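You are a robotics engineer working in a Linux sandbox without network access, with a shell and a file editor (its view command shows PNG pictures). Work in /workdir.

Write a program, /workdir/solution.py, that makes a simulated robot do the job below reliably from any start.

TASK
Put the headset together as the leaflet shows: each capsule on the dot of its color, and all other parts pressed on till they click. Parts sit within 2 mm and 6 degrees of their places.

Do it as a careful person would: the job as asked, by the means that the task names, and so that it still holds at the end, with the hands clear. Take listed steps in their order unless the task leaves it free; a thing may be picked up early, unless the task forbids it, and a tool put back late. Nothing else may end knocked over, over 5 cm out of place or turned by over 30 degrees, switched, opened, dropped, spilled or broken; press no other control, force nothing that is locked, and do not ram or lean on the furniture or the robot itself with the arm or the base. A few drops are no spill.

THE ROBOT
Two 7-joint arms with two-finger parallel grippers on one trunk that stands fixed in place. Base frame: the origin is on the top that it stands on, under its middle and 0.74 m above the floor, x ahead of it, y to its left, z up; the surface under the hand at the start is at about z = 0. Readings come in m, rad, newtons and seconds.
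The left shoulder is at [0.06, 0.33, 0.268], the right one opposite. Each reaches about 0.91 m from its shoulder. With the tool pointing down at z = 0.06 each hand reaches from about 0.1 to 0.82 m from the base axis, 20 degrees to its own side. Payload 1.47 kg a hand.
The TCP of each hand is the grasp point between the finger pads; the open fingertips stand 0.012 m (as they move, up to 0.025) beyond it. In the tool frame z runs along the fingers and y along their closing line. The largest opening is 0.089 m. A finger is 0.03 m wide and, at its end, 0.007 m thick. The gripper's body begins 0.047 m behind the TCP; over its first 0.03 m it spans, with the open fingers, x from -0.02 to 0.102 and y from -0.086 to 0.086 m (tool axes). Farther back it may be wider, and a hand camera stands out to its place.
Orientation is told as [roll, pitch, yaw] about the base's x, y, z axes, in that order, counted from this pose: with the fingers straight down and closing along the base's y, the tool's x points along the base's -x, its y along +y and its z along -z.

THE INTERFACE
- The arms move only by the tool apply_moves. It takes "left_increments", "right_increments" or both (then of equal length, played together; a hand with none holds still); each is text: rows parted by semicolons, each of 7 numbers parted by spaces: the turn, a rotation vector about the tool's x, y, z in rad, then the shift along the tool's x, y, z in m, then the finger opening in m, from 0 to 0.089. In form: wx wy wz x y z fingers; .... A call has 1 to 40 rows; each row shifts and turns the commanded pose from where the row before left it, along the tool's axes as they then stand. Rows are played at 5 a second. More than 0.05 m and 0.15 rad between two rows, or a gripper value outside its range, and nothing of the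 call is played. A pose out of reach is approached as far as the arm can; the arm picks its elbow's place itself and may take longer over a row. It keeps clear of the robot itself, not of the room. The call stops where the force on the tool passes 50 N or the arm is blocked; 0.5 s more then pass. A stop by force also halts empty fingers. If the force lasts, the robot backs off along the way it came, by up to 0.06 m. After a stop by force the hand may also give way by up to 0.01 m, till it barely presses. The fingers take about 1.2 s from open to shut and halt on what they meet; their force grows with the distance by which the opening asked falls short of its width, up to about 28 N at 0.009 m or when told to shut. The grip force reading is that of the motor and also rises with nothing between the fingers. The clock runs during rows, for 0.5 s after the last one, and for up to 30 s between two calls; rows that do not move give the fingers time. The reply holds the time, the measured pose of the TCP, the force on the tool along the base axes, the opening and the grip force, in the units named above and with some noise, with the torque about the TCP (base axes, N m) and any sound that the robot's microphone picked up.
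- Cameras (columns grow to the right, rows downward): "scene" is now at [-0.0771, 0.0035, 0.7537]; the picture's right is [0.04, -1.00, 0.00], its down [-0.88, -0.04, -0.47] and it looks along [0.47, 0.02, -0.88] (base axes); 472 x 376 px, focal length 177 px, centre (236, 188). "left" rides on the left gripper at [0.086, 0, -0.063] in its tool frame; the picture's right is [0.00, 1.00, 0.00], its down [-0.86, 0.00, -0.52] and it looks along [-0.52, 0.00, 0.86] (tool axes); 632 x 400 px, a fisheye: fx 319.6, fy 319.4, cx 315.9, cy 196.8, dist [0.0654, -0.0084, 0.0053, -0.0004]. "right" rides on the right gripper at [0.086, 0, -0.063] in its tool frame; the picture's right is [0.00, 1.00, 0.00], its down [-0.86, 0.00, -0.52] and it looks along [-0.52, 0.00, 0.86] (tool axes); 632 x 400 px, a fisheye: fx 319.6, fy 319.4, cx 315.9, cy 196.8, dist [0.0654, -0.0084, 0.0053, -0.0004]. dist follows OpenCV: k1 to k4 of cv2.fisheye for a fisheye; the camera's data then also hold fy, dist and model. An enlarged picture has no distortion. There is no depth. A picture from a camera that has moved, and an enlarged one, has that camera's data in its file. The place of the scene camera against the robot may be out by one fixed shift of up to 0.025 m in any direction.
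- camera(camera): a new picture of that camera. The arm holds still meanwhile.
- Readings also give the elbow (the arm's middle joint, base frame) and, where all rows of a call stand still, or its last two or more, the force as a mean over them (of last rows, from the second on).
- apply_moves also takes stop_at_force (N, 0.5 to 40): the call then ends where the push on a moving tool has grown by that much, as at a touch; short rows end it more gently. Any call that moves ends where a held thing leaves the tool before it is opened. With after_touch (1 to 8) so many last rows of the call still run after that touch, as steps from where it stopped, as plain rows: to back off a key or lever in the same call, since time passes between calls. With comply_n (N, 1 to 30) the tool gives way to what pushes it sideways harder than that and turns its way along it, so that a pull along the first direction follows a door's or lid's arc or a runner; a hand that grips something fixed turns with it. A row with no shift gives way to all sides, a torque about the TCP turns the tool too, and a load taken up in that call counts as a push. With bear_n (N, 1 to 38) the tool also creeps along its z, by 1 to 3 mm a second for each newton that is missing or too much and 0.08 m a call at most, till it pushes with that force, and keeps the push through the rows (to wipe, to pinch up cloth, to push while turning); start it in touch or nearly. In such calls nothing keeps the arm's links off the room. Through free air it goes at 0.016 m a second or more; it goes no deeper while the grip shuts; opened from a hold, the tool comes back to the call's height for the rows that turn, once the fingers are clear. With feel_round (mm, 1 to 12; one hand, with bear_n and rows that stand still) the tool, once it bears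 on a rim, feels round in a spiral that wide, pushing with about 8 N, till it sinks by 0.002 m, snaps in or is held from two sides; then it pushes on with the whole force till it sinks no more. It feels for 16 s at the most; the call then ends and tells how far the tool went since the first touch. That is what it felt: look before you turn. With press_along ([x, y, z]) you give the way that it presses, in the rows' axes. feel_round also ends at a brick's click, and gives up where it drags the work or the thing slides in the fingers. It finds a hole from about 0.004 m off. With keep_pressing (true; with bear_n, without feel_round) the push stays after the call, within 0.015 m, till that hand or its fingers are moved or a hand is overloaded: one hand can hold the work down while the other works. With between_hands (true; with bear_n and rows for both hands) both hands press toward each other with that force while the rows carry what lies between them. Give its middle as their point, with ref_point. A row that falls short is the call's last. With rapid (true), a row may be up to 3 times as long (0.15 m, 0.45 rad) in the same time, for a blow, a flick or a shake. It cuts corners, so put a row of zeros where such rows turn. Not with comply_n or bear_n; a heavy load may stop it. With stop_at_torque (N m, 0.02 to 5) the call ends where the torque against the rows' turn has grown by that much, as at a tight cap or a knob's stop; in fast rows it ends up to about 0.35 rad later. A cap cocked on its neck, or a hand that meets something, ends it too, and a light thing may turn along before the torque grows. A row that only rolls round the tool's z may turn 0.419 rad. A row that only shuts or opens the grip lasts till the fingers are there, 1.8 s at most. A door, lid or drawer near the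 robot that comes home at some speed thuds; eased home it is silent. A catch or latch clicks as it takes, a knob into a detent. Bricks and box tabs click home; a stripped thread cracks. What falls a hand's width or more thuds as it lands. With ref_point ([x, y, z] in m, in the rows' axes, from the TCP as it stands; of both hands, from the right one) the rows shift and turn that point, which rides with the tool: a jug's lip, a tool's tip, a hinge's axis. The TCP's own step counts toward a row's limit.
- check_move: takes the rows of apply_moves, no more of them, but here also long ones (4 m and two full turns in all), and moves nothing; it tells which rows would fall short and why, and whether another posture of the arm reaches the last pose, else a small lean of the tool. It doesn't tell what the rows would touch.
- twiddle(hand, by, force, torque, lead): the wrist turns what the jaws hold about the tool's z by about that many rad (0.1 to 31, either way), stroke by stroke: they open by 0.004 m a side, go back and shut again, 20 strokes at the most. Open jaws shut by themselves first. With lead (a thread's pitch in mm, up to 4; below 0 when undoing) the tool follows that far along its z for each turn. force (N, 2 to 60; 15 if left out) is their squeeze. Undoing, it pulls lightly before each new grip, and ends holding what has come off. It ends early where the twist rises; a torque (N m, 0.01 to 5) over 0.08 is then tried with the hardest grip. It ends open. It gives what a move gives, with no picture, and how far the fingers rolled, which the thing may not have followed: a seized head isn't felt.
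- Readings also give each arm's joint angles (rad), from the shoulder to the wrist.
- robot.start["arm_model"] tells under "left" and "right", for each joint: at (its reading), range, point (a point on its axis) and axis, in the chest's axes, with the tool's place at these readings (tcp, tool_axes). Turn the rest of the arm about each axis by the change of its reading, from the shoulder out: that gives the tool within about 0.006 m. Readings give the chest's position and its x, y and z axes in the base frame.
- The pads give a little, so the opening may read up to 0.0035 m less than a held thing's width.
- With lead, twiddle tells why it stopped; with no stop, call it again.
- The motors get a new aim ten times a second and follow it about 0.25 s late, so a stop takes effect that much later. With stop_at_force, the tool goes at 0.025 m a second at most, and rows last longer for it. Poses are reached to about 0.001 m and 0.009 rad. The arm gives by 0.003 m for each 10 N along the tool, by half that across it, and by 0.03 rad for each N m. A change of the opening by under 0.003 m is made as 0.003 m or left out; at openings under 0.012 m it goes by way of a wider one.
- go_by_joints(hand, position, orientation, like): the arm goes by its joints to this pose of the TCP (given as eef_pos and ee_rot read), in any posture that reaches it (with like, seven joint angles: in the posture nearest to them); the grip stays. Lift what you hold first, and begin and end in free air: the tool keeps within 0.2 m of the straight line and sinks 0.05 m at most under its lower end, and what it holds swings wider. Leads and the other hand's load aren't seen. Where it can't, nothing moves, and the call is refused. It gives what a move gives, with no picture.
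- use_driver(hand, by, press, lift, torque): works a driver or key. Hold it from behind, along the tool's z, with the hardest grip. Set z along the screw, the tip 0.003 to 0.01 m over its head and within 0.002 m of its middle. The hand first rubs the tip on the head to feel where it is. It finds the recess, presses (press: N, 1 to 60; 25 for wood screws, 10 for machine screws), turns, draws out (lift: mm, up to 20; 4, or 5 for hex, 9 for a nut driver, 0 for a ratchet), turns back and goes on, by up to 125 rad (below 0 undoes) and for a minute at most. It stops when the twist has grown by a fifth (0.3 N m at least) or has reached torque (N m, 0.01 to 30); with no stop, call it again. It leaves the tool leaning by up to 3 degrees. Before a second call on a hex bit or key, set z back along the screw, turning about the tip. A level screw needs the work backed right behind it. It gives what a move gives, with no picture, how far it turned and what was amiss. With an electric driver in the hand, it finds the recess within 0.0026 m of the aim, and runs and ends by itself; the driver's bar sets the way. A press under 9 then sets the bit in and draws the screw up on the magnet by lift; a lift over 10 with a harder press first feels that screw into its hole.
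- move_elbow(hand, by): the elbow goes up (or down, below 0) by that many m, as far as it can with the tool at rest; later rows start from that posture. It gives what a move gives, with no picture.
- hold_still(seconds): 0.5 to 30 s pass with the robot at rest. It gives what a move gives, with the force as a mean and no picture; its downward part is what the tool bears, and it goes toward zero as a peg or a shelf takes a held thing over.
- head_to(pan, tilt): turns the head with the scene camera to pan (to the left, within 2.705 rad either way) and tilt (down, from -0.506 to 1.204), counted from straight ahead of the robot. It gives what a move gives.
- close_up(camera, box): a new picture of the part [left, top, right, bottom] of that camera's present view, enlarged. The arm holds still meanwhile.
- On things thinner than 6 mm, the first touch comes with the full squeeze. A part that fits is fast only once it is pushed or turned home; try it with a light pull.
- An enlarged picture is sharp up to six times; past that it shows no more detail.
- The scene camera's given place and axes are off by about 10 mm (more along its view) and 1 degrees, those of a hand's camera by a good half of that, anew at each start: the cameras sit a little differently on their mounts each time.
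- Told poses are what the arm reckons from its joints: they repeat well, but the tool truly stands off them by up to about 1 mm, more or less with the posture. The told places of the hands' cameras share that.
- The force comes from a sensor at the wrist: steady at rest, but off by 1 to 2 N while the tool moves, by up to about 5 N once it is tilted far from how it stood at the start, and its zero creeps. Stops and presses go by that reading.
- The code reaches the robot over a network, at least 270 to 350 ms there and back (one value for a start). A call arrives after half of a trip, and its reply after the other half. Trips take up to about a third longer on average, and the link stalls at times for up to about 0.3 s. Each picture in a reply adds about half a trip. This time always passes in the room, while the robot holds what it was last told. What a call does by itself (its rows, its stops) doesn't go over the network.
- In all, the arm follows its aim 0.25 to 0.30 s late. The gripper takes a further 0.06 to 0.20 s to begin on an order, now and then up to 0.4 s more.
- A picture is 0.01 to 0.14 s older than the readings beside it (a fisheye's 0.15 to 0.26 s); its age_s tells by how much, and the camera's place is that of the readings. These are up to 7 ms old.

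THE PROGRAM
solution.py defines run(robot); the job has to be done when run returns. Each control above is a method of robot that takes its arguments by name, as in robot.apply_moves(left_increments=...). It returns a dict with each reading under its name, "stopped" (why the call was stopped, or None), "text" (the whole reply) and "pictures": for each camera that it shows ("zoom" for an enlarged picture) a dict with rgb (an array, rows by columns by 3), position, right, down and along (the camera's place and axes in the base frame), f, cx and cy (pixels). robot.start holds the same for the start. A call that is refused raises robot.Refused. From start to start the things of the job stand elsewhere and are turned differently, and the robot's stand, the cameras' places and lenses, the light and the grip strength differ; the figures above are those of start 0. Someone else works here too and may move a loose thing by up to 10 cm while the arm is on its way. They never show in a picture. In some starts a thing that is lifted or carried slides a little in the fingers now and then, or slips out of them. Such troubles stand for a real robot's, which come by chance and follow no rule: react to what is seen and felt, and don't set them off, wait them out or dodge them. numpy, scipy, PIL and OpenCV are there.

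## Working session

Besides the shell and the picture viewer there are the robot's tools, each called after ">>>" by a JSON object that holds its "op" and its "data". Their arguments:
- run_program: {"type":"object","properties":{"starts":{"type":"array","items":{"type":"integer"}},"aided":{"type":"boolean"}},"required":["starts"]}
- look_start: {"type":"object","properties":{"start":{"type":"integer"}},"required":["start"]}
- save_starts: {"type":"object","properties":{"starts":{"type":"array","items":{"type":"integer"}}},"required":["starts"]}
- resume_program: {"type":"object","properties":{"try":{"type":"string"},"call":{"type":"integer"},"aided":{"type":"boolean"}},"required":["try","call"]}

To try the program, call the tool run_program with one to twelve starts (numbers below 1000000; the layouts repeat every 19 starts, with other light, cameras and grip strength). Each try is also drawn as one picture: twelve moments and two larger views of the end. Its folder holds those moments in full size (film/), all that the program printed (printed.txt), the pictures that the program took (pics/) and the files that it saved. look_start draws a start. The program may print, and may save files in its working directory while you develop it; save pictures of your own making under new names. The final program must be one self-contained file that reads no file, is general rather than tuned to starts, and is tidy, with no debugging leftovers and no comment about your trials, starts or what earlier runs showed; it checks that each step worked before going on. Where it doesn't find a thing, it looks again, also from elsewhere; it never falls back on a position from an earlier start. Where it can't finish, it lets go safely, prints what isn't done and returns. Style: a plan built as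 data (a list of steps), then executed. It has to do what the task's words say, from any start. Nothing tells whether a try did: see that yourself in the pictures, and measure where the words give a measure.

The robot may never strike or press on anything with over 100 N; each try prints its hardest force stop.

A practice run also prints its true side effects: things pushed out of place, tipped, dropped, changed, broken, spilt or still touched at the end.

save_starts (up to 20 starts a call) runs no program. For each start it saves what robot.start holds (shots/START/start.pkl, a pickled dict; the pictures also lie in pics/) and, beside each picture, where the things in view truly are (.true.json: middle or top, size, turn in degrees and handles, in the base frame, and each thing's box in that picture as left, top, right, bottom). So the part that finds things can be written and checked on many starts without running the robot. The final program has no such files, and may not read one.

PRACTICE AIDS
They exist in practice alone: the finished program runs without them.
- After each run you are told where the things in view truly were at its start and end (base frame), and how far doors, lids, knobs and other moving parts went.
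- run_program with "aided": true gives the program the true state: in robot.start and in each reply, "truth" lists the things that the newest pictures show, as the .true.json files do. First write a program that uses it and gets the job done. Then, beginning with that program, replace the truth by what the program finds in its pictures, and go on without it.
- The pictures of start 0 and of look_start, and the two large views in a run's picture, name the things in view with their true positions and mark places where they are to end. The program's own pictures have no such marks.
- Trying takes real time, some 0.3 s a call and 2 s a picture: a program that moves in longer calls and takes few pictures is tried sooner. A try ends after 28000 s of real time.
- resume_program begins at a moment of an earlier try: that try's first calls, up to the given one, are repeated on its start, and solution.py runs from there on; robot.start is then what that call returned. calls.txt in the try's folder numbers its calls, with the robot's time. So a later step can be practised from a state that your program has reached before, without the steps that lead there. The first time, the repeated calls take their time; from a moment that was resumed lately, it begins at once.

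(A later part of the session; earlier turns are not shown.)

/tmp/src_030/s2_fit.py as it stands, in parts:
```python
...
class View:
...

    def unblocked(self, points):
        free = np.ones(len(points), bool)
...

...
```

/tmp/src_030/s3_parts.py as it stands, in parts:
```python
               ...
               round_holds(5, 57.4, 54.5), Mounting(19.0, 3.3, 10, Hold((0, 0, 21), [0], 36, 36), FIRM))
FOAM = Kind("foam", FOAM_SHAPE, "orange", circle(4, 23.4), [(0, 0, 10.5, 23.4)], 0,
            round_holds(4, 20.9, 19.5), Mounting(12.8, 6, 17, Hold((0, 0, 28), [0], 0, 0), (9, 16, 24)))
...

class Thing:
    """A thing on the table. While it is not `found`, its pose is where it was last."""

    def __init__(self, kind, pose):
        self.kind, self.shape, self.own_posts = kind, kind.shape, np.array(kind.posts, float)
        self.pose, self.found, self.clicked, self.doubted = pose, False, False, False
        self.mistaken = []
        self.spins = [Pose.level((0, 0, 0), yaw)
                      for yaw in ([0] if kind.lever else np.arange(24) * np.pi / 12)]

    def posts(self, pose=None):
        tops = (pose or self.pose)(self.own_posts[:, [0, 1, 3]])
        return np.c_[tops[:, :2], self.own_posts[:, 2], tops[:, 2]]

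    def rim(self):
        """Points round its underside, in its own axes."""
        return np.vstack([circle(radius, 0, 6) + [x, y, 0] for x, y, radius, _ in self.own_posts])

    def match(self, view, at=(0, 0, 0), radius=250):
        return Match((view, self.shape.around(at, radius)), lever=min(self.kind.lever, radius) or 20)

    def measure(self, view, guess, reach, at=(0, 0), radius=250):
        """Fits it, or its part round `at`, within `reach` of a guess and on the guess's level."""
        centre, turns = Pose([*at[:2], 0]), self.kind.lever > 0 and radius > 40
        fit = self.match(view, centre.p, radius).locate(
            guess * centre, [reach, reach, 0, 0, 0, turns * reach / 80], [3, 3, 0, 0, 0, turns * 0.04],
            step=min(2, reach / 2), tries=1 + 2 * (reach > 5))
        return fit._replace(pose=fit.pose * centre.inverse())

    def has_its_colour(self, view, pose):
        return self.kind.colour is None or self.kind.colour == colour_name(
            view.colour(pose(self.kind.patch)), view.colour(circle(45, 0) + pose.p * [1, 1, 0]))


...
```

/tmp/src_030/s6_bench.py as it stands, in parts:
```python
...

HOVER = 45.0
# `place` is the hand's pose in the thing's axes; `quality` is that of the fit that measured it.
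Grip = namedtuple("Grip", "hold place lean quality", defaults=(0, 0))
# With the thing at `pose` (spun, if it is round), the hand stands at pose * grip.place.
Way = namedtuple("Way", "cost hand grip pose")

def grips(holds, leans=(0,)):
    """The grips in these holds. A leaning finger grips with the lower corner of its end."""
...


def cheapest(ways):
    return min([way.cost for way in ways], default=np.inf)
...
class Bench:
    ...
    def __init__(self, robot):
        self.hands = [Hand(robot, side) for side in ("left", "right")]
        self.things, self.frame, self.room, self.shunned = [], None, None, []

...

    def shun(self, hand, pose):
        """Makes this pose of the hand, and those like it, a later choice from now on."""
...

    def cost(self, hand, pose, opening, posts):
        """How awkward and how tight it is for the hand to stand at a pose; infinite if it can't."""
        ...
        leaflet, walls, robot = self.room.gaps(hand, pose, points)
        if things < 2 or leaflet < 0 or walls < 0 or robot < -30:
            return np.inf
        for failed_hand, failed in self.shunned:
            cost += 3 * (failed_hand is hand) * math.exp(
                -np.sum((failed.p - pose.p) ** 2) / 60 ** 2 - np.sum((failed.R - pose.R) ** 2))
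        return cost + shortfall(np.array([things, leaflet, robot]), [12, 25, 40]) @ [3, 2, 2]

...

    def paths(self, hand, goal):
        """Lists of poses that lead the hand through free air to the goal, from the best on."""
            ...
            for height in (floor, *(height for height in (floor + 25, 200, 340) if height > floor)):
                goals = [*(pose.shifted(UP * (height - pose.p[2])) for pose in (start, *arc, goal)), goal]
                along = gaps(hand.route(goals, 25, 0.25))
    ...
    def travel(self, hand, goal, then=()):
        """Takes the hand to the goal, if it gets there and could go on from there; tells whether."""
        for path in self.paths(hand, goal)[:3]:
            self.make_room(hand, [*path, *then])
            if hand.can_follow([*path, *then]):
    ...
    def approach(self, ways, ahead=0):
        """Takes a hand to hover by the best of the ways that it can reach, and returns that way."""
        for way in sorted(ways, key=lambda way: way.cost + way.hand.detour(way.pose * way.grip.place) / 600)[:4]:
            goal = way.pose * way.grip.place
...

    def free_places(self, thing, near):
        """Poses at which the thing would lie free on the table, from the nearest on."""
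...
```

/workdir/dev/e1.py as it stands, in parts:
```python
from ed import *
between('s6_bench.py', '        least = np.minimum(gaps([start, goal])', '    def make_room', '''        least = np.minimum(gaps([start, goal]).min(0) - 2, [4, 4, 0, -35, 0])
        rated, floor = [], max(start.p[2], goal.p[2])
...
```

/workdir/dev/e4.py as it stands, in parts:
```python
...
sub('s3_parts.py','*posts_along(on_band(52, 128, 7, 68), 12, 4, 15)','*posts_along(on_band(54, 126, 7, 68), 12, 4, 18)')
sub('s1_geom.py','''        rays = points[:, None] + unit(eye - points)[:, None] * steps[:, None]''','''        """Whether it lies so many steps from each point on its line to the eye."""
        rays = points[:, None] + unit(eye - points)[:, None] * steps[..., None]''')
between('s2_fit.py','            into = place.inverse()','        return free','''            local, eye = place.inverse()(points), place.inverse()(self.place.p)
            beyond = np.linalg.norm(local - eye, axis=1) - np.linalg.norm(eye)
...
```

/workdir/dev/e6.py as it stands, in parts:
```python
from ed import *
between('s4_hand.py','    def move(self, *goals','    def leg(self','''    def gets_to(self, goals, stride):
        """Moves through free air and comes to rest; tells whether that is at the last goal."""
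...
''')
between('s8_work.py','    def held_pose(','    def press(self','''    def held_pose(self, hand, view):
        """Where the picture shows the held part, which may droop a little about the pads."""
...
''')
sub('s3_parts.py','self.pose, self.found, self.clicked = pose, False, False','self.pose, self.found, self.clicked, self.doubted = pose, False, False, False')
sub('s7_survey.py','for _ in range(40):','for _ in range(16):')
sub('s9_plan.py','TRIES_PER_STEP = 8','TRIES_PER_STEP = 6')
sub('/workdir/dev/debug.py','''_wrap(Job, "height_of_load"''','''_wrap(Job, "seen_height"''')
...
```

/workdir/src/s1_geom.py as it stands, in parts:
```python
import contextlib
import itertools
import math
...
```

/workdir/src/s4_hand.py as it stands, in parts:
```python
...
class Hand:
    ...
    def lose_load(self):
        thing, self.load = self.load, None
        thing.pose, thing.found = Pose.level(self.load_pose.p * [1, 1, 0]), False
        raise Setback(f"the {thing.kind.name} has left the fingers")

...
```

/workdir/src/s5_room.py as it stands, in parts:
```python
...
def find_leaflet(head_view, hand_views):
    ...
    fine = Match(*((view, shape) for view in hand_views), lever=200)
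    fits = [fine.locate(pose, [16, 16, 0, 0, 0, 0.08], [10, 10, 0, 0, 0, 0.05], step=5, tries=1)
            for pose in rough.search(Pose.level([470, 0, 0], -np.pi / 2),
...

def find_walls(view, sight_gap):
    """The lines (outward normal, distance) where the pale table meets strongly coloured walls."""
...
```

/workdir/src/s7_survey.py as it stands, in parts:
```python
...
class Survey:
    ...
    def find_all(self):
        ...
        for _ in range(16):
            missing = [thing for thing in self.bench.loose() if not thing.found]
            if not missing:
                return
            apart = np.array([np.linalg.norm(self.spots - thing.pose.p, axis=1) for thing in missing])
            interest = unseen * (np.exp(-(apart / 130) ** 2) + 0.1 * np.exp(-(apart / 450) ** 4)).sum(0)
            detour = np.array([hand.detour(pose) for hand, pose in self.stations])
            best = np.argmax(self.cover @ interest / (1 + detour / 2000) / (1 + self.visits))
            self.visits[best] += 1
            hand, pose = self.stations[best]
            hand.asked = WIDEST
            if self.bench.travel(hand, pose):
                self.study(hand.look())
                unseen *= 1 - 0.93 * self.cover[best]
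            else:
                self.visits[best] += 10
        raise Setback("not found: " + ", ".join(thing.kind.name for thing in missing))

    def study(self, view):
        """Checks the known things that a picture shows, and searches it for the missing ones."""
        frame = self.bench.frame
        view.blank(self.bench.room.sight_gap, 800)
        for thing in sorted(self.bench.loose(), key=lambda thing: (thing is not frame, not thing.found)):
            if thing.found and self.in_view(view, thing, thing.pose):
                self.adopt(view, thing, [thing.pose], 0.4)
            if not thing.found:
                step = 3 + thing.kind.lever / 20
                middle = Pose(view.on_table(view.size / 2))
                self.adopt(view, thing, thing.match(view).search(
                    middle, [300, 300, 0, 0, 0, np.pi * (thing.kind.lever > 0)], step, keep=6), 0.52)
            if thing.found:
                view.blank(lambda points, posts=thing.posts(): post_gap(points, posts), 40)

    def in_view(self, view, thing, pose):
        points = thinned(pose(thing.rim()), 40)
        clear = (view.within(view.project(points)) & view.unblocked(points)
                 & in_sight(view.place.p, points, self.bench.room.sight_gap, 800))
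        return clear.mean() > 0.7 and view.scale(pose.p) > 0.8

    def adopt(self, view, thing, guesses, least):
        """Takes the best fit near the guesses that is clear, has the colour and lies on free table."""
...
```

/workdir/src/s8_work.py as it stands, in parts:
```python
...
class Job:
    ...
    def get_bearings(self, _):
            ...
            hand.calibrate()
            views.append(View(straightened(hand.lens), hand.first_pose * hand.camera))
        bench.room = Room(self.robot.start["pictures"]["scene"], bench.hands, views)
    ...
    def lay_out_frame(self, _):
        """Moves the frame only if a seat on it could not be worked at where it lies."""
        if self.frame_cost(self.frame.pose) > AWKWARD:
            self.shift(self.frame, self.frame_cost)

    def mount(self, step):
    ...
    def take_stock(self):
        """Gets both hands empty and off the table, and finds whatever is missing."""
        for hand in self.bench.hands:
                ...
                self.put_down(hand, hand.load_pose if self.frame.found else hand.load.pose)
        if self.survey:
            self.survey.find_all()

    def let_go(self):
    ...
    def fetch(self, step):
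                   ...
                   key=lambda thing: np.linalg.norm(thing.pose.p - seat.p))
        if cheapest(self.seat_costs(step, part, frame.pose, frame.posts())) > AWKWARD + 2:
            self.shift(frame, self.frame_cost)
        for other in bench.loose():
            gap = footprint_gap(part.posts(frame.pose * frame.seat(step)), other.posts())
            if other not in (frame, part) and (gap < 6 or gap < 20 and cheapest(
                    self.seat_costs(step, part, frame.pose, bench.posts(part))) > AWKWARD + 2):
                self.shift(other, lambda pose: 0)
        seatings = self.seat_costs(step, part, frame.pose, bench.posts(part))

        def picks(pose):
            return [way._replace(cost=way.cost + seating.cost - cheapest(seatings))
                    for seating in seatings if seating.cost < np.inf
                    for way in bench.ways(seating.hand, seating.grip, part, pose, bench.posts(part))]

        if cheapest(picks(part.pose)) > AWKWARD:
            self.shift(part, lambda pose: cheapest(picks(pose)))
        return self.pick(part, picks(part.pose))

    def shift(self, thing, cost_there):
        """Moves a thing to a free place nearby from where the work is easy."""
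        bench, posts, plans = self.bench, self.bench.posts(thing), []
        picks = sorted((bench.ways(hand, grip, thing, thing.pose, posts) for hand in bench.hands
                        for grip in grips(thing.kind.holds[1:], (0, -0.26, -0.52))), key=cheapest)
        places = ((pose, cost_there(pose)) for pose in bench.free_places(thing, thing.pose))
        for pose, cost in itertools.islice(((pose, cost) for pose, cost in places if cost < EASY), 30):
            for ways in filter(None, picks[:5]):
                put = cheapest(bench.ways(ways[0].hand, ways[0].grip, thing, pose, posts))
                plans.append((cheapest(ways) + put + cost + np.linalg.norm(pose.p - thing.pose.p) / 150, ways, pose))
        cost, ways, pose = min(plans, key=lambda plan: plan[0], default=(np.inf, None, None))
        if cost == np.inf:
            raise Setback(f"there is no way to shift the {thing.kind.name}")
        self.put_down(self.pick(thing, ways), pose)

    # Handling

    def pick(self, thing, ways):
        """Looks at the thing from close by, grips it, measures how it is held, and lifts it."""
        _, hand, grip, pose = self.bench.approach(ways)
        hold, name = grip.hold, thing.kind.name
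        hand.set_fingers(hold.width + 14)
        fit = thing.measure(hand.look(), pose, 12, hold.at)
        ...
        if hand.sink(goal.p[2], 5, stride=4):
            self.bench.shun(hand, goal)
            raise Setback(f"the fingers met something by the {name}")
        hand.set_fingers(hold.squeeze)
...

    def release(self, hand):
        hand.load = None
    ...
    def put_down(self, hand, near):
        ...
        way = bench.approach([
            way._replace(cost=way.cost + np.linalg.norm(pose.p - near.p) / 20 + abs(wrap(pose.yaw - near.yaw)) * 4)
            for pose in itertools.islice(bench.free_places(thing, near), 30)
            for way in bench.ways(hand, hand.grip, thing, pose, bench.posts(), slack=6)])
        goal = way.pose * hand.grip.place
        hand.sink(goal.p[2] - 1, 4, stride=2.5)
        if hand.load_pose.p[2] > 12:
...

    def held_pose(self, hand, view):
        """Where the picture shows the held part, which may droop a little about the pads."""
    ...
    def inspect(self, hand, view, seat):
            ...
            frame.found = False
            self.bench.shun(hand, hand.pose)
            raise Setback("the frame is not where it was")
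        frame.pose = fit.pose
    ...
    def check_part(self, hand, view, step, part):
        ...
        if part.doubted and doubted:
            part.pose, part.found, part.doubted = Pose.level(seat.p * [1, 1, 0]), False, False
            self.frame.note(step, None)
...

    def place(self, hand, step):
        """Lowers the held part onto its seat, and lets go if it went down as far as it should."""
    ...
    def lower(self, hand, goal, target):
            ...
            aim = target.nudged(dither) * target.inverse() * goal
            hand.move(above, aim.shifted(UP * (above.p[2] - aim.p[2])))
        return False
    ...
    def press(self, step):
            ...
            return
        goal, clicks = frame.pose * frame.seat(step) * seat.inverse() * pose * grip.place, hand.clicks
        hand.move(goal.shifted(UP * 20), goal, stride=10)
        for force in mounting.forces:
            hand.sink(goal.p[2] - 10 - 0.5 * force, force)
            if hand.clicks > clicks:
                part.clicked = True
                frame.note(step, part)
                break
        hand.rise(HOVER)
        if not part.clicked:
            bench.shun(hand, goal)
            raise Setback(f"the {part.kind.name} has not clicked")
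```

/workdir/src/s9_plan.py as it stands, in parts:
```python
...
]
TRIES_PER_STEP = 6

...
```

View /tmp/a.png

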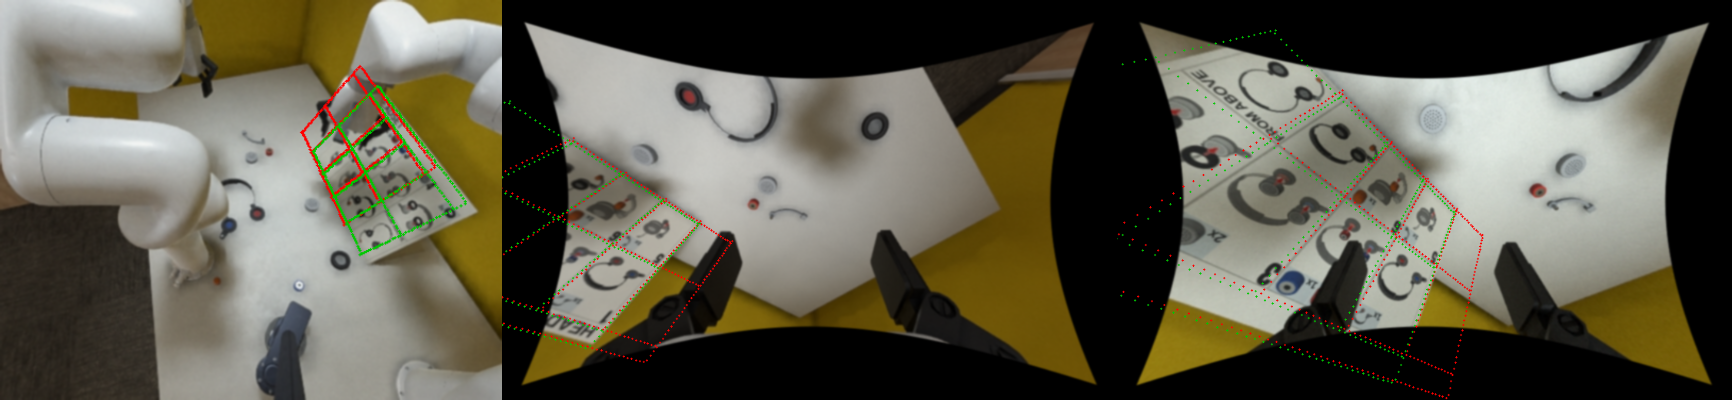

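```bash
cd /workdir/dev; cat > r5.py <<'E'
from c5 import *
import sys,os
out={}
for n in sorted(map(int,os.listdir('/workdir/shots')),key=lambda n:(n%19,n))[int(sys.argv[1])::2]:
    s=pickle.load(open(f'/workdir/shots/{n}/start.pkl','rb'))
    class R: start=s
    hands=[Hand(R,x) for x in('left','right')]
    hv=[View(straightened(h.lens),h.first_pose*h.camera,[(fingers_shape(89,4),h.first_pose*SIDEWAYS)]) for h in hands]; head=View(s['pictures']['scene'],told_place(s['pictures']['scene']))
    L=[p for k,p in truth(n) if 'leaf' in k][0]
    shape = leaflet_shape()
    rough = Match(*((view, shape) for view in (head, *hv)), lever=200)
    rows=[]; t=time.time()
    for pose in rough.search(Pose.level([470, 0, 0], -np.pi / 2),[340, 560, 0, 0, 0, 1.4], 16, keep=12):
        fine=Match(*((view, shape) for view in hv), lever=200).locate(pose, [16, 16, 0, 0, 0, 0.08], [10, 10, 0, 0, 0, 0.05], step=5, tries=1)
        each=[Match((v,shape),lever=200).locate(fine.pose,[r,r,r,0,0,0.03],[10,10,10,.02,.02,.02],step=5,tries=1) for v,r in((head,35),(hv[0],15),(hv[1],15))]
        rows.append([np.linalg.norm(fine.pose.p-L.p)+200*abs(wrap(fine.pose.yaw-L.yaw)),fine.quality,fine.count,rough.scores(fine.pose, np.zeros((1, 3)), 8)[1][0],*[x for f in each for x in(f.quality,f.count)]])
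    out[n]=np.array(rows)
pickle.dump(out,open(f'/tmp/lf{sys.argv[1]}.pkl','wb')); print(time.time()-t)
E
(OMP_NUM_THREADS=1 python3 r5.py 0 & OMP_NUM_THREADS=1 python3 r5.py 1; wait); cat > r6.py <<'E'
import pickle,numpy as np
D={**pickle.load(open('/tmp/lf0.pkl','rb')),**pickle.load(open('/tmp/lf1.pkl','rb'))}
S={'old':lambda r:r[:,1]*np.sqrt(r[:,2]/700)+.5*r[:,3],'head':lambda r:r[:,4],'fine':lambda r:r[:,1],'fine+head':lambda r:r[:,1]*np.sqrt(r[:,2]/700)+r[:,4],
 'each':lambda r:sum(r[:,i]*np.sqrt(r[:,i+1]/400) for i in(4,6,8)),'each2':lambda r:sum((r[:,i]-.2)*r[:,i+1]/400 for i in(4,6,8)),'each3':lambda r:sum(r[:,i]*np.minimum(1,r[:,i+1]/150) for i in(4,6,8))}
for k,f in S.items():
    m=[]
    for n,r in D.items():
        s=f(r); g=r[:,0]<45; m.append((round((s[g].max(initial=0)-s[~g].max(initial=0))/s.max(),2),n))
    print(k,[(float(a),b) for a,b in sorted(m)[:7]])
E
python3 r6.py
```

```text
5.113377094268799
9.043315172195435
old [(-0.07, 1008), (0.01, 1084), (0.03, 1095), (0.06, 12), (0.07, 1076), (0.1, 17), (0.1, 1012)]
head [(-0.02, 1012), (-0.0, 16), (0.0, 17), (0.07, 0), (0.09, 1011), (0.12, 1015), (0.12, 1017)]
fine [(-0.12, 31), (-0.07, 1008), (-0.02, 1095), (-0.01, 17), (0.0, 1016), (0.03, 1012), (0.04, 7)]
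fine+head [(0.09, 31), (0.1, 1008), (0.13, 17), (0.13, 20), (0.13, 1016), (0.13, 1095), (0.15, 7)]
each [(0.04, 17), (0.13, 15), (0.14, 0), (0.14, 13), (0.15, 20), (0.15, 1011), (0.15, 1017)]
each2 [(0.06, 17), (0.21, 1095), (0.22, 0), (0.22, 13), (0.22, 15), (0.23, 20), (0.25, 1011)]
each3 [(0.04, 17), (0.09, 1095), (0.1, 1011), (0.11, 0), (0.11, 15), (0.12, 11), (0.13, 12)]
```

```bash
cd /workdir/dev; cat >> r6.py <<'E'
print()
e2=S['each2']
for k,f in {'e2':e2,'e2+fine':lambda r:e2(r)+(r[:,1]-.2)*r[:,2]/400,'head+fine':lambda r:(r[:,4]-.2)*r[:,5]/400+(r[:,1]-.2)*r[:,2]/400,'h+f2':lambda r:(r[:,4]-.15)*r[:,5]/400+(r[:,1]-.15)*r[:,2]/400}.items():
    m=[]
    for n,r in D.items():
        s=f(r); g=r[:,0]<45; m.append((round((s[g].max(initial=0)-s[~g].max(initial=0))/s.max(),2),n,int(r[~g][s[~g].argmax(),0]) if (~g).any() else 0))
    print(k,[(float(a),b,c) for a,b,c in sorted(m)[:7]], 'worst chosen',max(int(r[f(r).argmax(),0]) for r in D.values()))
np.set_printoptions(precision=2,suppress=True,linewidth=150); print(D[17]); print(sorted((int((r[:,0]<45).argmax()),n) for n,r in D.items())[-6:])
E
python3 r6.py | tail -19
```

```text
each3 [(0.04, 17), (0.09, 1095), (0.1, 1011), (0.11, 0), (0.11, 15), (0.12, 11), (0.13, 12)]

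e2 [(0.06, 17, 47), (0.21, 1095, 104), (0.22, 0, 98), (0.22, 13, 111), (0.22, 15, 111), (0.23, 20, 110), (0.25, 1011, 106)] worst chosen 20
e2+fine [(0.14, 1008, 105), (0.2, 17, 47), (0.21, 31, 104), (0.23, 13, 111), (0.23, 1095, 104), (0.24, 15, 105), (0.24, 20, 109)] worst chosen 20
head+fine [(0.14, 1008, 105), (0.15, 31, 104), (0.21, 17, 114), (0.23, 7, 104), (0.23, 20, 109), (0.23, 1095, 104), (0.24, 1016, 112)] worst chosen 20
h+f2 [(0.1, 1008, 105), (0.14, 31, 104), (0.17, 17, 114), (0.19, 7, 104), (0.19, 20, 109), (0.19, 1016, 112), (0.22, 11, 108)] worst chosen 20
[[ 16.38   0.33 553.     0.78   0.48 389.     0.56 275.     0.58 281.  ]
 [ 16.33   0.33 553.     0.78   0.48 389.     0.56 275.     0.57 281.  ]
 [116.87   0.3  555.     0.58   0.38 389.     0.34 269.     0.5  280.  ]
 [114.96   0.33 551.     0.54   0.38 389.     0.38 287.     0.48 278.  ]
 [102.57   0.31 524.     0.68   0.4  389.     0.44 263.     0.45 275.  ]
 [ 47.18   0.22 539.     0.51   0.48 389.     0.5  281.     0.58 281.  ]
 [ 24.66   0.29 553.     0.71   0.47 389.     0.5  281.     0.54 279.  ]
 [102.58   0.31 524.     0.68   0.4  389.     0.43 263.     0.45 275.  ]
 [116.83   0.3  555.     0.58   0.38 389.     0.33 269.     0.5  280.  ]
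 [111.59   0.31 535.     0.65   0.39 389.     0.49 259.     0.47 277.  ]
 [ 24.29   0.29 555.     0.69   0.46 389.     0.55 277.     0.56 286.  ]
 [ 29.65   0.26 553.     0.68   0.48 389.     0.52 276.     0.49 281.  ]]
[(0, 1065), (0, 1076), (0, 1084), (0, 1095), (1, 15), (3, 12)]
```

```bash
cd /workdir/dev; cat > /tmp/e2.py <<'E'
from ed import *
R='s5_room.py'
between(R,'''    fits = [fine.locate(''','''def find_walls''','''
    def support(pose):
        """How many of its edges the pictures bear out, each camera being allowed its own error."""
        fits = [Match((view, shape), lever=200).locate(
            pose, [error] * 3 + [0, 0, 0.03], [10] * 3 + [0.02] * 3, step=5, tries=1)
            for view, error in zip((head_view, *hand_views), (35, 15, 15))]
        return sum((fit.quality - 0.2) * fit.count for fit in fits)

    guesses = rough.search(Pose.level([470, 0, 0], -np.pi / 2), [340, 560, 0, 0, 0, 1.4], 16, keep=12)
    return max((fine.locate(guess, [16, 16, 0, 0, 0, 0.08], [10, 10, 0, 0, 0, 0.05], step=5, tries=1).pose
                for guess in guesses), key=support)


''')
sub('s8_work.py','''            views.append(View(straightened(hand.lens), hand.first_pose * hand.camera))''',
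'''            fingers = fingers_shape(WIDEST, 4), hand.first_pose * SIDEWAYS
            views.append(View(straightened(hand.lens), hand.first_pose * hand.camera, [fingers]))''')

F='s2_fit.py'
sub(F,'''    def unblocked(self''','''    def without(self, things):
        """A copy that lacks just those edges which these things account for."""
        rest, free = copy.copy(self), np.ones(self.image.shape[:2], np.float32)
        for thing in things:
            pixels = self.project(thing.pose(self.outline(thing.shape, thing.pose, 6000)[0]))
            for x, y in pixels[self.within(pixels)].round().astype(int).tolist():
                cv2.circle(free, (x, y), round(1.5 * self.scale(thing.pose.p)), 0, -1)
        rest._fields = {0: self._fields[0] * free[..., None]}
        return rest

    def unblocked(self''')
sub('s1_geom.py','import itertools','import copy\nimport itertools')

P='s3_parts.py'
sub(P,'circle(4, 23.4)','circle(3, 15)')
between(P,'''class Thing:''','''    def rim(self)''','''class Thing:
    """A thing on the table. While it is not `found`, its pose is where it was last."""

    def __init__(self, kind, pose):
        self.kind, self.shape, self.own_posts = kind, kind.shape, np.array(kind.posts, float)
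        self.pose, self.found, self.fallen, self.mistaken = pose, False, False, []
        self.clicked, self.doubted, self.presses = False, False, 0
        self.middle = Pose(np.mean([extreme(kind.shape.edges[:, :3], 0) for extreme in (np.min, np.max)], 0))
        self.spins = [Pose.level((0, 0, 0), yaw)
                      for yaw in ([0] if kind.lever else np.arange(24) * np.pi / 12)]

    @property
    def askew(self):
        return self.pose.tilt > 0.1 or self.pose.p[2] > 3

    def lose(self, near):
        self.pose, self.found, self.fallen = Pose(near.p * [1, 1, 0]), False, True
        self.doubted, self.presses = False, 0

    def lowest(self, pose):
        return pose(self.shape.edges[:, :3])[:, 2].min()

    def posts(self, pose=None):
        pose, (_, _, radius, top) = pose or self.pose, self.own_posts.T
        middles = pose(self.own_posts[:, [0, 1, 3]] * [1, 1, 0.5])
        rise = top / 2 * abs(math.cos(pose.tilt)) + radius * math.sin(pose.tilt)
        return np.c_[middles[:, :2], radius, middles[:, 2] + rise]

''')
sub(P,'''    def has_its_colour(self, view, pose):
        return self.kind.colour''','''    def measure_freely(self, view, guess, reach):
        """Fits it within `reach` of a guess, at whatever height and tilt."""
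        fit = self.match(view, self.middle.p).locate(
            guess * self.middle, [reach] * 3 + [reach / 60] * 3, [10] * 3 + [0.2] * 3, tries=1)
        return fit._replace(pose=fit.pose * self.middle.inverse())

    def guess_fallen(self, view):
        """Where in the picture it may lie: leaning on something, on its side or upside down."""
        match, lever = self.match(view, self.middle.p), self.kind.lever
        if lever:
            tilts = [(0, 0, 0), *(radial(np.arange(4) * np.pi / 2) * 13 / lever)]
        else:
            tilts, match.lever = [(0, tilt, 0) for tilt in (0, 0.35, 0.7, np.pi / 2, np.pi)], 7
        for tilt in tilts:
            lying = Pose(view.on_table(view.size / 2), turn(tilt))
            start = lying.shifted(-UP * self.lowest(lying)) * self.middle
            turns = np.pi * (lever > 0 or 0 < tilt[1] < np.pi)
            for pose in match.search(start, [300, 300, 0, 0, 0, turns], 3 + lever / 20, keep=4):
                yield pose * self.middle.inverse()

    def has_its_colour(self, view, pose):
        return self.kind.colour''')
E
PYTHONPATH=. python3 /tmp/e2.py; cat > r7.py <<'E'
from ov import *
r=Run('030_start81')
ims=[]
for n in map(int,sys.argv[1:]):
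    v=r.view(n); F=Frame([p for k,p,q in v.fits if k=='frame'][0]); F.seats.update({'blue dot':CUPS[0],'red dot':CUPS[1]})
    for st in PLAN[2:7]:
        t=Thing(st.kind,Pose()); t.clicked=True; F.note(st,t)
    w=v.without([F]); t=Thing(CUSHION,Pose()); t0=time.time()
    G=list(t.guess_fallen(w)); t1=time.time()
    fits=sorted((t.measure_freely(w,g,2) for g in G),key=lambda f:-f.quality); t2=time.time()
    print(n,f'{t1-t0:.1f} {t2-t1:.1f}s')
    for f in fits[:6]: print(f'  q{f.quality:.2f}/{f.count}',(f.pose*t.middle).p.round(1),f'tilt {f.pose.tilt:.2f} low {t.lowest(f.pose):.1f}',t.has_its_colour(v,f.pose))
    ims.append(draw(v,[(t.shape,fits[0].pose)],str(n)))
sheet(ims,2,.8)
E
python3 r7.py 34 36 42 45
```

```text
34 6.4 0.9s
  q0.63/180 [ 332.4 -177.3   20. ] tilt 0.57 low -1.7 True
  q0.63/180 [ 332.5 -177.2   20.5] tilt 0.57 low -1.2 True
  q0.47/180 [ 333.2 -176.3   17.6] tilt 0.42 low -1.1 True
  q0.44/170 [ 334.  -176.    15.9] tilt 0.32 low -0.6 True
  q0.43/170 [ 334.1 -175.9   16.3] tilt 0.31 low -0.1 True
  q0.43/170 [ 333.8 -176.    15.5] tilt 0.31 low -0.7 True
36 6.3 0.8s
  q0.46/174 [409.4 -15.4  26.8] tilt 0.62 low 4.2 True
  q0.45/170 [408.1 -14.3  25.9] tilt 0.70 low 2.1 True
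  q0.43/154 [408.2 -14.8  23.6] tilt 0.23 low 9.1 True
  q0.42/154 [408.1 -15.   22.2] tilt 0.06 low 12.0 True
  q0.42/181 [408.2 -10.3  26. ] tilt 0.88 low -0.2 True
  q0.41/154 [408.2 -15.   21.8] tilt 0.27 low 6.5 True
42 5.9 0.9s
  q0.71/170 [ 331.2 -175.2   20. ] tilt 0.56 low -1.5 True
  q0.71/178 [ 332.1 -176.2   22.3] tilt 0.59 low 0.2 True
  q0.70/171 [ 330.2 -174.2   17.6] tilt 0.54 low -3.6 True
  q0.45/170 [ 327.  -170.6    8.1] tilt 0.24 low -6.7 True
  q0.44/154 [ 329.4 -175.2   20.4] tilt 0.37 low 2.7 True
  q0.43/154 [ 328.9 -174.6   18.8] tilt 0.38 low 1.0 True
45 6.1 0.8s
  q0.67/170 [ 331.4 -178.3   18.6] tilt 0.55 low -2.6 True
  q0.66/172 [ 331.8 -178.5   17.6] tilt 0.54 low -3.7 True
  q0.66/179 [ 330.5 -177.7   20.8] tilt 0.58 low -1.1 True
  q0.48/134 [ 334.8 -137.9   23.7] tilt 1.63 low -5.0 False
  q0.47/130 [61.8  2.8 24.1] tilt 1.68 low -4.4 False
  q0.46/170 [ 326.9 -173.    25.8] tilt 0.61 low 3.4 True
```

View /tmp/a.png

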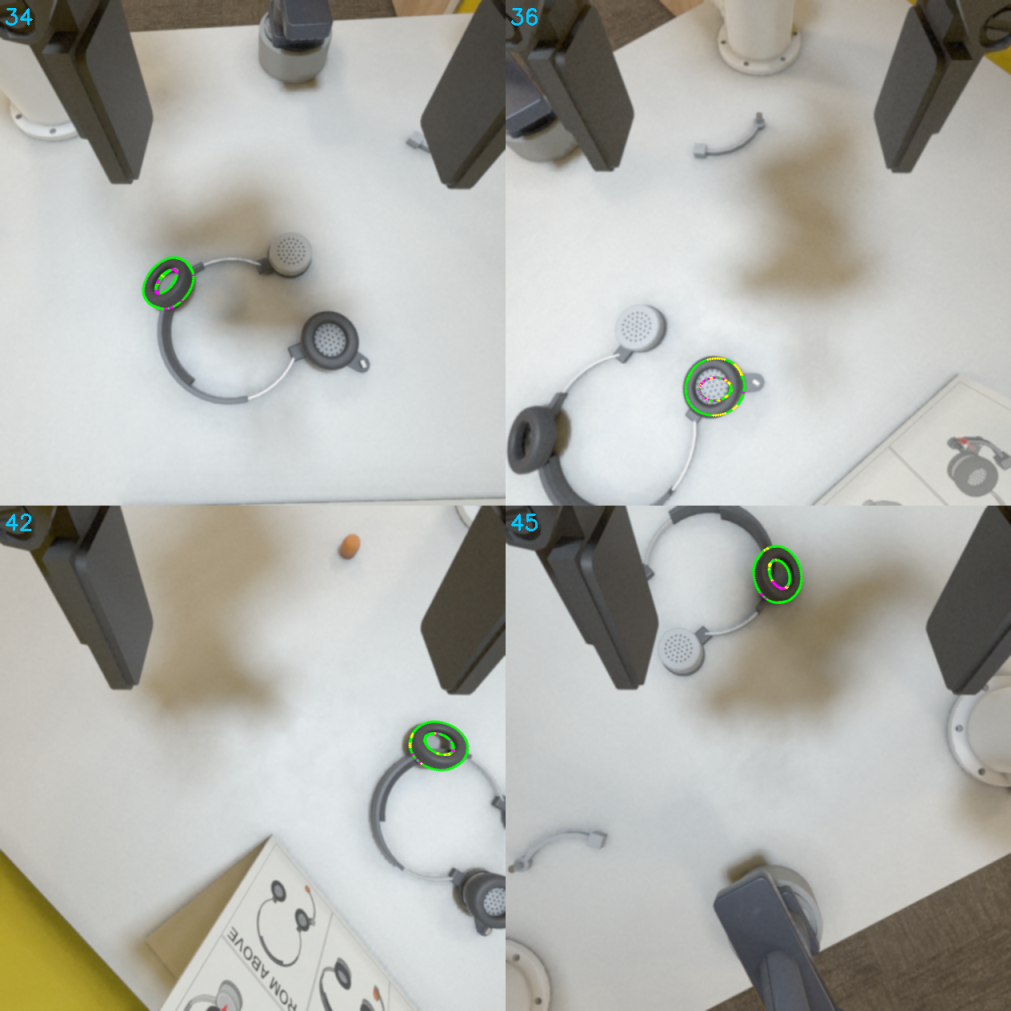

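```bash
cd /workdir/dev; cat > /tmp/e3.py <<'E'
from ed import *
P='s3_parts.py'
sub(P,'''    @property
    def askew(self):
        return self.pose.tilt > 0.1 or self.pose.p[2] > 3

''','')
sub(P,'''class Thing:
    """A thing on the table. While it is not `found`, its pose is where it was last."""
''','''def askew(pose):
    return pose.tilt > 0.1 or pose.p[2] > 3


class Thing:
    """A thing on the table. While it is not `found`, its pose is where it was last.

    One that has `fallen` may lie any way up, and on other things.
    """
''')
H='s4_hand.py'
sub(H,'''        thing.pose, thing.found = Pose.level(self.load_pose.p * [1, 1, 0]), False
''','''        thing.lose(self.load_pose)
''')

B='s6_bench.py'
sub(B,'''HOVER = 45.0
''','''HOVER = 45.0
LEANS = (-0.52, -0.26, 0, 0.35, 0.7, 1.0)
''')
sub(B,'''def cheapest(''','''def rescue_grips(thing, pose):
    """The grips on a thing that lies askew, with what each costs; the fingers close level."""
    for hold, spin in itertools.product(thing.kind.holds[1:], thing.spins):
        waist = pose([*hold.at[:2], thing.own_posts[0, 3] / 2])
        for across in (pose * spin).R @ radial(np.add(hold.yaws, np.pi / 2))[..., None]:
            if abs(across[2, 0]) > (0.35 if thing.kind.lever else 0.14):
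                continue
            for lean, aside, depth in itertools.product(LEANS, (-11, -5, 0, 5, 11), (8, 3.5, -2)):
                goal = (Pose.leaning(waist, math.atan2(-across[0, 0], across[1, 0]), lean)
                        * Pose([aside, 0, fingertips(hold.width) - depth]))
                place = pose.inverse() * goal
                left = righting_lean(place) - np.clip(righting_lean(place), LEANS[0], LEANS[-1])
                yield Grip(hold, place), ([abs(aside), 8 - depth, abs(lean), abs(across[2, 0]), abs(left)]
                                          @ np.array([0.1, 0.3, 1.5, 6, 8]))


def righting_lean(place):
    """How the hand has to lean for a thing in this grip to stand upright."""
    return math.atan2(-place.R[2, 0], place.R[2, 2])


def righted(thing, grip):
    """The grip as it counts for standing a thing on the table, as nearly upright as the hand can."""
    yaw = math.atan2(-grip.place.R[0, 1], grip.place.R[1, 1])
    hand = Pose.leaning((0, 0, 0), yaw, np.clip(righting_lean(grip.place), LEANS[0], LEANS[-1]))
    held = hand * grip.place.inverse()
    lowest = min(thing.lowest(held), hand(hand_points(grip.hold.width))[:, 2].min() - 1)
    return grip._replace(place=hand.shifted(-held.at_height(lowest).p))


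def cheapest(''')
sub(B,'''self.things, self.frame, self.room, self.shunned = [], None, None, []''','''self.things, self.frame, self.room = [], None, None''')
between(B,'''    def shun(self''','''    def cost(''','')
sub(B,'''        if things < 2 or leaflet < 0 or walls < 0 or robot < -30:
''','''        if things < 2 or min(leaflet, walls, points[:, 2].min()) < 0 or robot < -30:
''')
between(B,'''        for failed_hand, failed in self.shunned:''','''        return cost + shortfall''','')
sub(B,'''    def paths(self''','''    def rescues(self, thing, pose):
        posts, choice = self.posts(thing), list(rescue_grips(thing, pose))
        ways = [Way(cost + self.cost(hand, pose * grip.place, grip.hold.width + 14, posts), hand, grip, pose)
                for hand in self.hands for grip, cost in choice]
        return [way for way in ways if way.cost < np.inf]

    def paths(self''')
sub(B,'''goals = [*(pose.shifted(UP * (height - pose.p[2])) for pose in (start, *arc, goal)), goal]''',
'''goals = [*(pose.at_height(height) for pose in (start, *arc, goal)), goal]''')
between(B,'''        for way in sorted(ways, key=lambda way: way.cost + way.hand.detour''','''    def free_places''','''        for _ in range(5 * bool(ways)):
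            way = min(ways, key=lambda way: way.cost + way.hand.misgivings(way.goal)
                      + way.hand.detour(way.goal) / 600)
            hover = way.goal.shifted(UP * HOVER + ahead * radial(way.goal.yaw))
            if self.travel(way.hand, hover, [way.goal]):
                return way
            way.hand.shunned.append(way.goal)
        raise Setback("no hand gets there")

''')
between(B,'''# With the thing at `pose` (spun''','''def grips(''','''

class Way(namedtuple("Way", "cost hand grip pose")):
    """A hand and its grip on a thing that is at `pose` (spun, if it is round)."""

    @property
    def goal(self):
        return self.pose * self.grip.place


''')
sub(B,'''        for path in self.paths(hand, goal)[:3]:
            self.make_room(hand, [*path, *then])''','''        for path in self.paths(hand, goal)[:3]:
            self.make_room(hand, [*path, *then])''')

S='s7_survey.py'
between(S,'''        raise Setback("not found: "''','''    def in_view(''','''        missing = [thing for thing in self.bench.loose() if not thing.found]
        for thing in missing:
            thing.lose(thing.pose)
        if missing:
            raise Setback("not found: " + ", ".join(thing.kind.name for thing in missing))

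    def study(self, view):
        """Checks the known things that a picture shows, and searches it for the missing ones."""
        bench = self.bench
        view.blank(bench.room.sight_gap, 800)
        whole = view.without([])
        for thing in sorted(bench.loose(), key=lambda thing: (thing is not bench.frame, not thing.found)):
            if thing.found and not thing.fallen and self.in_view(view, thing, thing.pose):
                self.adopt(view, thing, [thing.measure(view, thing.pose, 5)], 0.4)
            if not thing.found and not thing.fallen:
                guesses = thing.match(view).search(
                    Pose(view.on_table(view.size / 2)), [300, 300, 0, 0, 0, np.pi * (thing.kind.lever > 0)],
                    3 + thing.kind.lever / 20, keep=6)
                self.adopt(view, thing, [thing.measure(view, guess, 5) for guess in guesses], 0.52)
            if thing.found:
                view.blank(lambda points, posts=thing.posts(): post_gap(points, posts), 40)
        for thing in bench.loose():
            if not thing.found and thing.fallen:
                rest = whole.without([other for other in bench.loose() if other.found])
                fits = [self.settled(rest, thing, guess) for guess in thing.guess_fallen(rest)]
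                self.adopt(rest, thing, fits, 0.52)

    def settled(self, view, thing, guess):
        """Fits a fallen thing: one that nothing holds up stands level, unless it has tipped over."""
        fit = thing.measure_freely(view, guess, 2)
        posts = thing.posts(fit.pose)
        gap = min(footprint_gap(posts, self.bench.posts(thing)), self.bench.room.clearance(posts))
        if fit.pose.tilt > 1 or gap < 3 and askew(fit.pose):
            return fit
        return thing.measure(view, Pose.level(fit.pose.p * [1, 1, 0], fit.pose.yaw), 5)

''')
between(S,'''    def adopt(self''',None,'''    def could_be(self, thing, pose):
        """Whether there is room for the thing at this pose."""
        bench, frame = self.bench, self.bench.frame
        if not thing.fallen:
            return thing is frame or footprint_gap(thing.posts(pose), bench.posts(thing)) > -4
        twins = [frame.pose * frame.seat(step) for step in frame.parts if step.kind is thing.kind]
        twins += [other.pose for other in bench.loose() if other.found and other.kind is thing.kind]
        return -6 < thing.lowest(pose) < 38 and all(
            np.linalg.norm(twin(thing.middle.p) - pose(thing.middle.p)) > 15 for twin in twins)

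    def adopt(self, view, thing, fits, least):
        """Takes the fit with the most to show for it that is clear, possible and of the right colour."""
        thing.found = False
        for fit in sorted(fits, key=lambda fit: (0.3 - fit.quality) * fit.count):
            doubts = sum(np.linalg.norm(fit.pose.p - spot) < 10 for spot in thing.mistaken)
            if (fit.quality > least + 0.1 * doubts and self.could_be(thing, fit.pose)
                    and self.in_view(view, thing, fit.pose) and thing.has_its_colour(view, fit.pose)):
                thing.pose, thing.found = fit.pose, True
                break
        for other in self.bench.loose():
            if thing.found and other is not thing and not (thing.fallen or other.fallen):
                other.found &= footprint_gap(thing.posts(), other.posts()) > -4

''')

W='s8_work.py'
sub(W,'''        if self.frame_cost(self.frame.pose) > AWKWARD:
            self.shift(self.frame, self.frame_cost)
''','''        if self.frame_cost(self.frame.pose) > AWKWARD:
            self.shift(self.frame)
''')
sub(W,'''        """Gets both hands empty and off the table, and finds whatever is missing."""''',
'''        """Gets both hands empty and off the table, finds what is missing, and stands up what fell."""''')
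sub(W,'''        if self.survey:
            self.survey.find_all()
''','''        for _ in range(5 * bool(self.survey)):
            self.survey.find_all()
            thing = next((thing for thing in self.bench.loose() if askew(thing.pose)), None)
            if not thing:
                break
            self.put_down(self.pick(thing, functools.partial(self.bench.rescues, thing)), thing.pose)
''')
sub('s1_geom.py','import itertools','import functools\nimport itertools')
between(W,'''        if cheapest(self.seat_costs(step, part, frame.pose, frame.posts()))''','''    def release(''','''        if cheapest(self.seat_costs(step, part, frame.pose, frame.posts())) > AWKWARD + 2:
            self.shift(frame)
        for other in bench.loose():
            gap = footprint_gap(part.posts(frame.pose * frame.seat(step)), other.posts())
            if other not in (frame, part) and (gap < 6 or gap < 20 and cheapest(
                    self.seat_costs(step, part, frame.pose, bench.posts(part))) > AWKWARD + 2):
                self.shift(other)
        seatings = self.seat_costs(step, part, frame.pose, bench.posts(part))

        def picks(pose):
            return [way._replace(cost=way.cost + seating.cost - cheapest(seatings))
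                    for seating in seatings if seating.cost < np.inf
                    for way in bench.ways(seating.hand, seating.grip, part, pose, bench.posts(part))]

        if cheapest(picks(part.pose)) > AWKWARD:
            self.shift(part, lambda pose: cheapest(picks(pose)))
        return self.pick(part, picks)

    def shift(self, thing, cost_there=None):
        """Moves a thing to a free place nearby from where the work is easy, if there is a way."""
        bench, posts, plans = self.bench, self.bench.posts(thing), []
        cost_there = cost_there or (self.frame_cost if thing is self.frame else lambda pose: 0)
        picks = sorted((bench.ways(hand, grip, thing, thing.pose, posts) for hand in bench.hands
                        for grip in grips(thing.kind.holds[1:], LEANS[:3])), key=cheapest)
        places = ((pose, cost_there(pose)) for pose in bench.free_places(thing, thing.pose))
        for pose, cost in itertools.islice(((pose, cost) for pose, cost in places if cost < EASY), 30):
            for ways in filter(None, picks[:5]):
                put = cheapest(bench.ways(ways[0].hand, ways[0].grip, thing, pose, posts))
                plans.append((cheapest(ways) + put + cost + np.linalg.norm(pose.p - thing.pose.p) / 150,
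                              ways[0], pose))
        cost, way, pose = min(plans, key=lambda plan: plan[0], default=(np.inf, None, None))
        if cost < np.inf:
            self.put_down(self.pick(thing, lambda at: bench.ways(way.hand, way.grip, thing, at, posts)), pose)

    # Handling

    def pick(self, thing, ways_at):
        """Looks at the thing from close by, grips it, measures how it is held, and lifts it."""
        bench, name, ways = self.bench, thing.kind.name, ways_at(thing.pose)
        if not ways:
            self.shift(min((other for other in bench.loose() if other is not thing), default=thing,
                           key=lambda other: footprint_gap(thing.posts(), other.posts())))
            raise Setback(f"the fingers had no room by the {name}")
        planned = bench.approach(ways)
        hand, hold, lay_askew = planned.hand, planned.grip.hold, askew(thing.pose)
        measure = thing.measure_freely if lay_askew else functools.partial(thing.measure, at=hold.at)
        hand.set_fingers(hold.width + 14)
        fit = measure(hand.look(), thing.pose, 12)
        if fit.quality < 0.45:
            thing.mistaken.append(thing.pose.p)
            thing.lose(thing.pose)
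            raise hand.setback(planned.goal, f"the {name} is not where it was")
        thing.pose = fit.pose
        way = min((way for way in ways_at(thing.pose) if way.hand is hand and way.grip.hold is hold
                   and (planned.goal.inverse() * way.goal).angle < 0.4),
                  key=lambda way: way.cost + 10 * (planned.goal.inverse() * way.goal).angle, default=None)
        if not way:
            raise Setback(f"the {name} needs another grip")
        hand.descend(way.goal)
        hand.set_fingers(hold.squeeze)
        hand.set_fingers(hold.squeeze)
        fit = measure(hand.look(), thing.pose, 4)
        if abs(hand.opening - hold.width) > 7 or fit.quality < 0.35 and not lay_askew:
            hand.set_fingers(hold.width + 14)
            raise hand.setback(way.goal, f"the grip on the {name} is not right")
        place = (fit.pose if fit.quality > 0.35 else thing.pose).inverse() * hand.pose
        grip = way.grip._replace(place=place, quality=fit.quality)
        hand.load, hand.grip, thing.fallen = thing, righted(thing, grip) if lay_askew else grip, lay_askew
        hand.rise(HOVER)
        return hand

''')
between(W,'''        goal = way.pose * hand.grip.place
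        hand.sink(goal.p[2] - 1''','''    def held_pose''','''        hand.sink(way.goal.p[2] - 1, 4, stride=2.5)
        if hand.load_pose.p[2] > 12:
            raise hand.setback(way.goal, f"something lies where the {thing.kind.name} was to go")
        thing.pose, thing.found = way.pose, not thing.fallen
        self.release(hand)

''')
sub(W,'''np.linalg.norm(pose.p - near.p) / 20 + abs(wrap(pose.yaw - near.yaw)) * 4)''','''np.linalg.norm(pose.p - near.p) / 20
                         + abs(wrap(pose.yaw - near.yaw)) * thing.kind.lever / 12)''')
sub(W,'''            self.bench.shun(hand, hand.pose)
            raise Setback("the frame is not where it was")''','''            raise hand.setback(hand.pose, "the frame is not where it was")''')
between(W,'''            part.pose, part.found, part.doubted = Pose.level(seat.p''','''    def place(''','''            self.undo(step)
            raise Setback(f"the {part.kind.name} is not on the {step.seat}")
        if part.doubted:
            raise hand.setback(hand.pose, f"the {part.kind.name} does not show clearly on the {step.seat}")

    def undo(self, step):
        """Counts the step's part as fallen, so that it is looked for, taken up and put on anew."""
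        self.frame.parts[step].lose(self.frame.pose * self.frame.seat(step))
        self.frame.note(step, None)
        self.done.discard(step)

''')
sub(W,'''        bench.shun(hand, goal)
        raise Setback(f"the {part.kind.name} does not go onto the {step.seat}")''','''        raise hand.setback(goal, f"the {part.kind.name} does not go onto the {step.seat}")''')
sub(W,'''hand.move(above, aim.shifted(UP * (above.p[2] - aim.p[2])))''','''hand.play([above, *[aim.at_height(above.p[2])] * 3])''')
between(W,'''        goal, clicks = frame.pose * frame.seat(step) * seat.inverse() * pose * grip.place''',None,'''        goal, clicks = frame.pose * frame.seat(step) * seat.inverse() * pose * grip.place, hand.clicks
        hand.descend(goal)
        for force in mounting.forces:
            if hand.clicks == clicks:
                hand.sink(goal.p[2] - 10 - 0.5 * force, force)
        hand.rise(HOVER)
        part.clicked, part.presses = hand.clicks > clicks, part.presses + 1
        frame.note(step, part)
        if not part.clicked:
            if part.presses > 1:
                self.undo(step)
            raise hand.setback(goal, f"the {part.kind.name} has not clicked")


''')
sub('s9_plan.py','TRIES_PER_STEP = 6','TRIES_PER_STEP = 10')
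E
PYTHONPATH=. python3 /tmp/e3.py; cd ..; grep -n "shun\b\|shun(" src/*; ./build.sh final
```

```text
1701 solution.py
```

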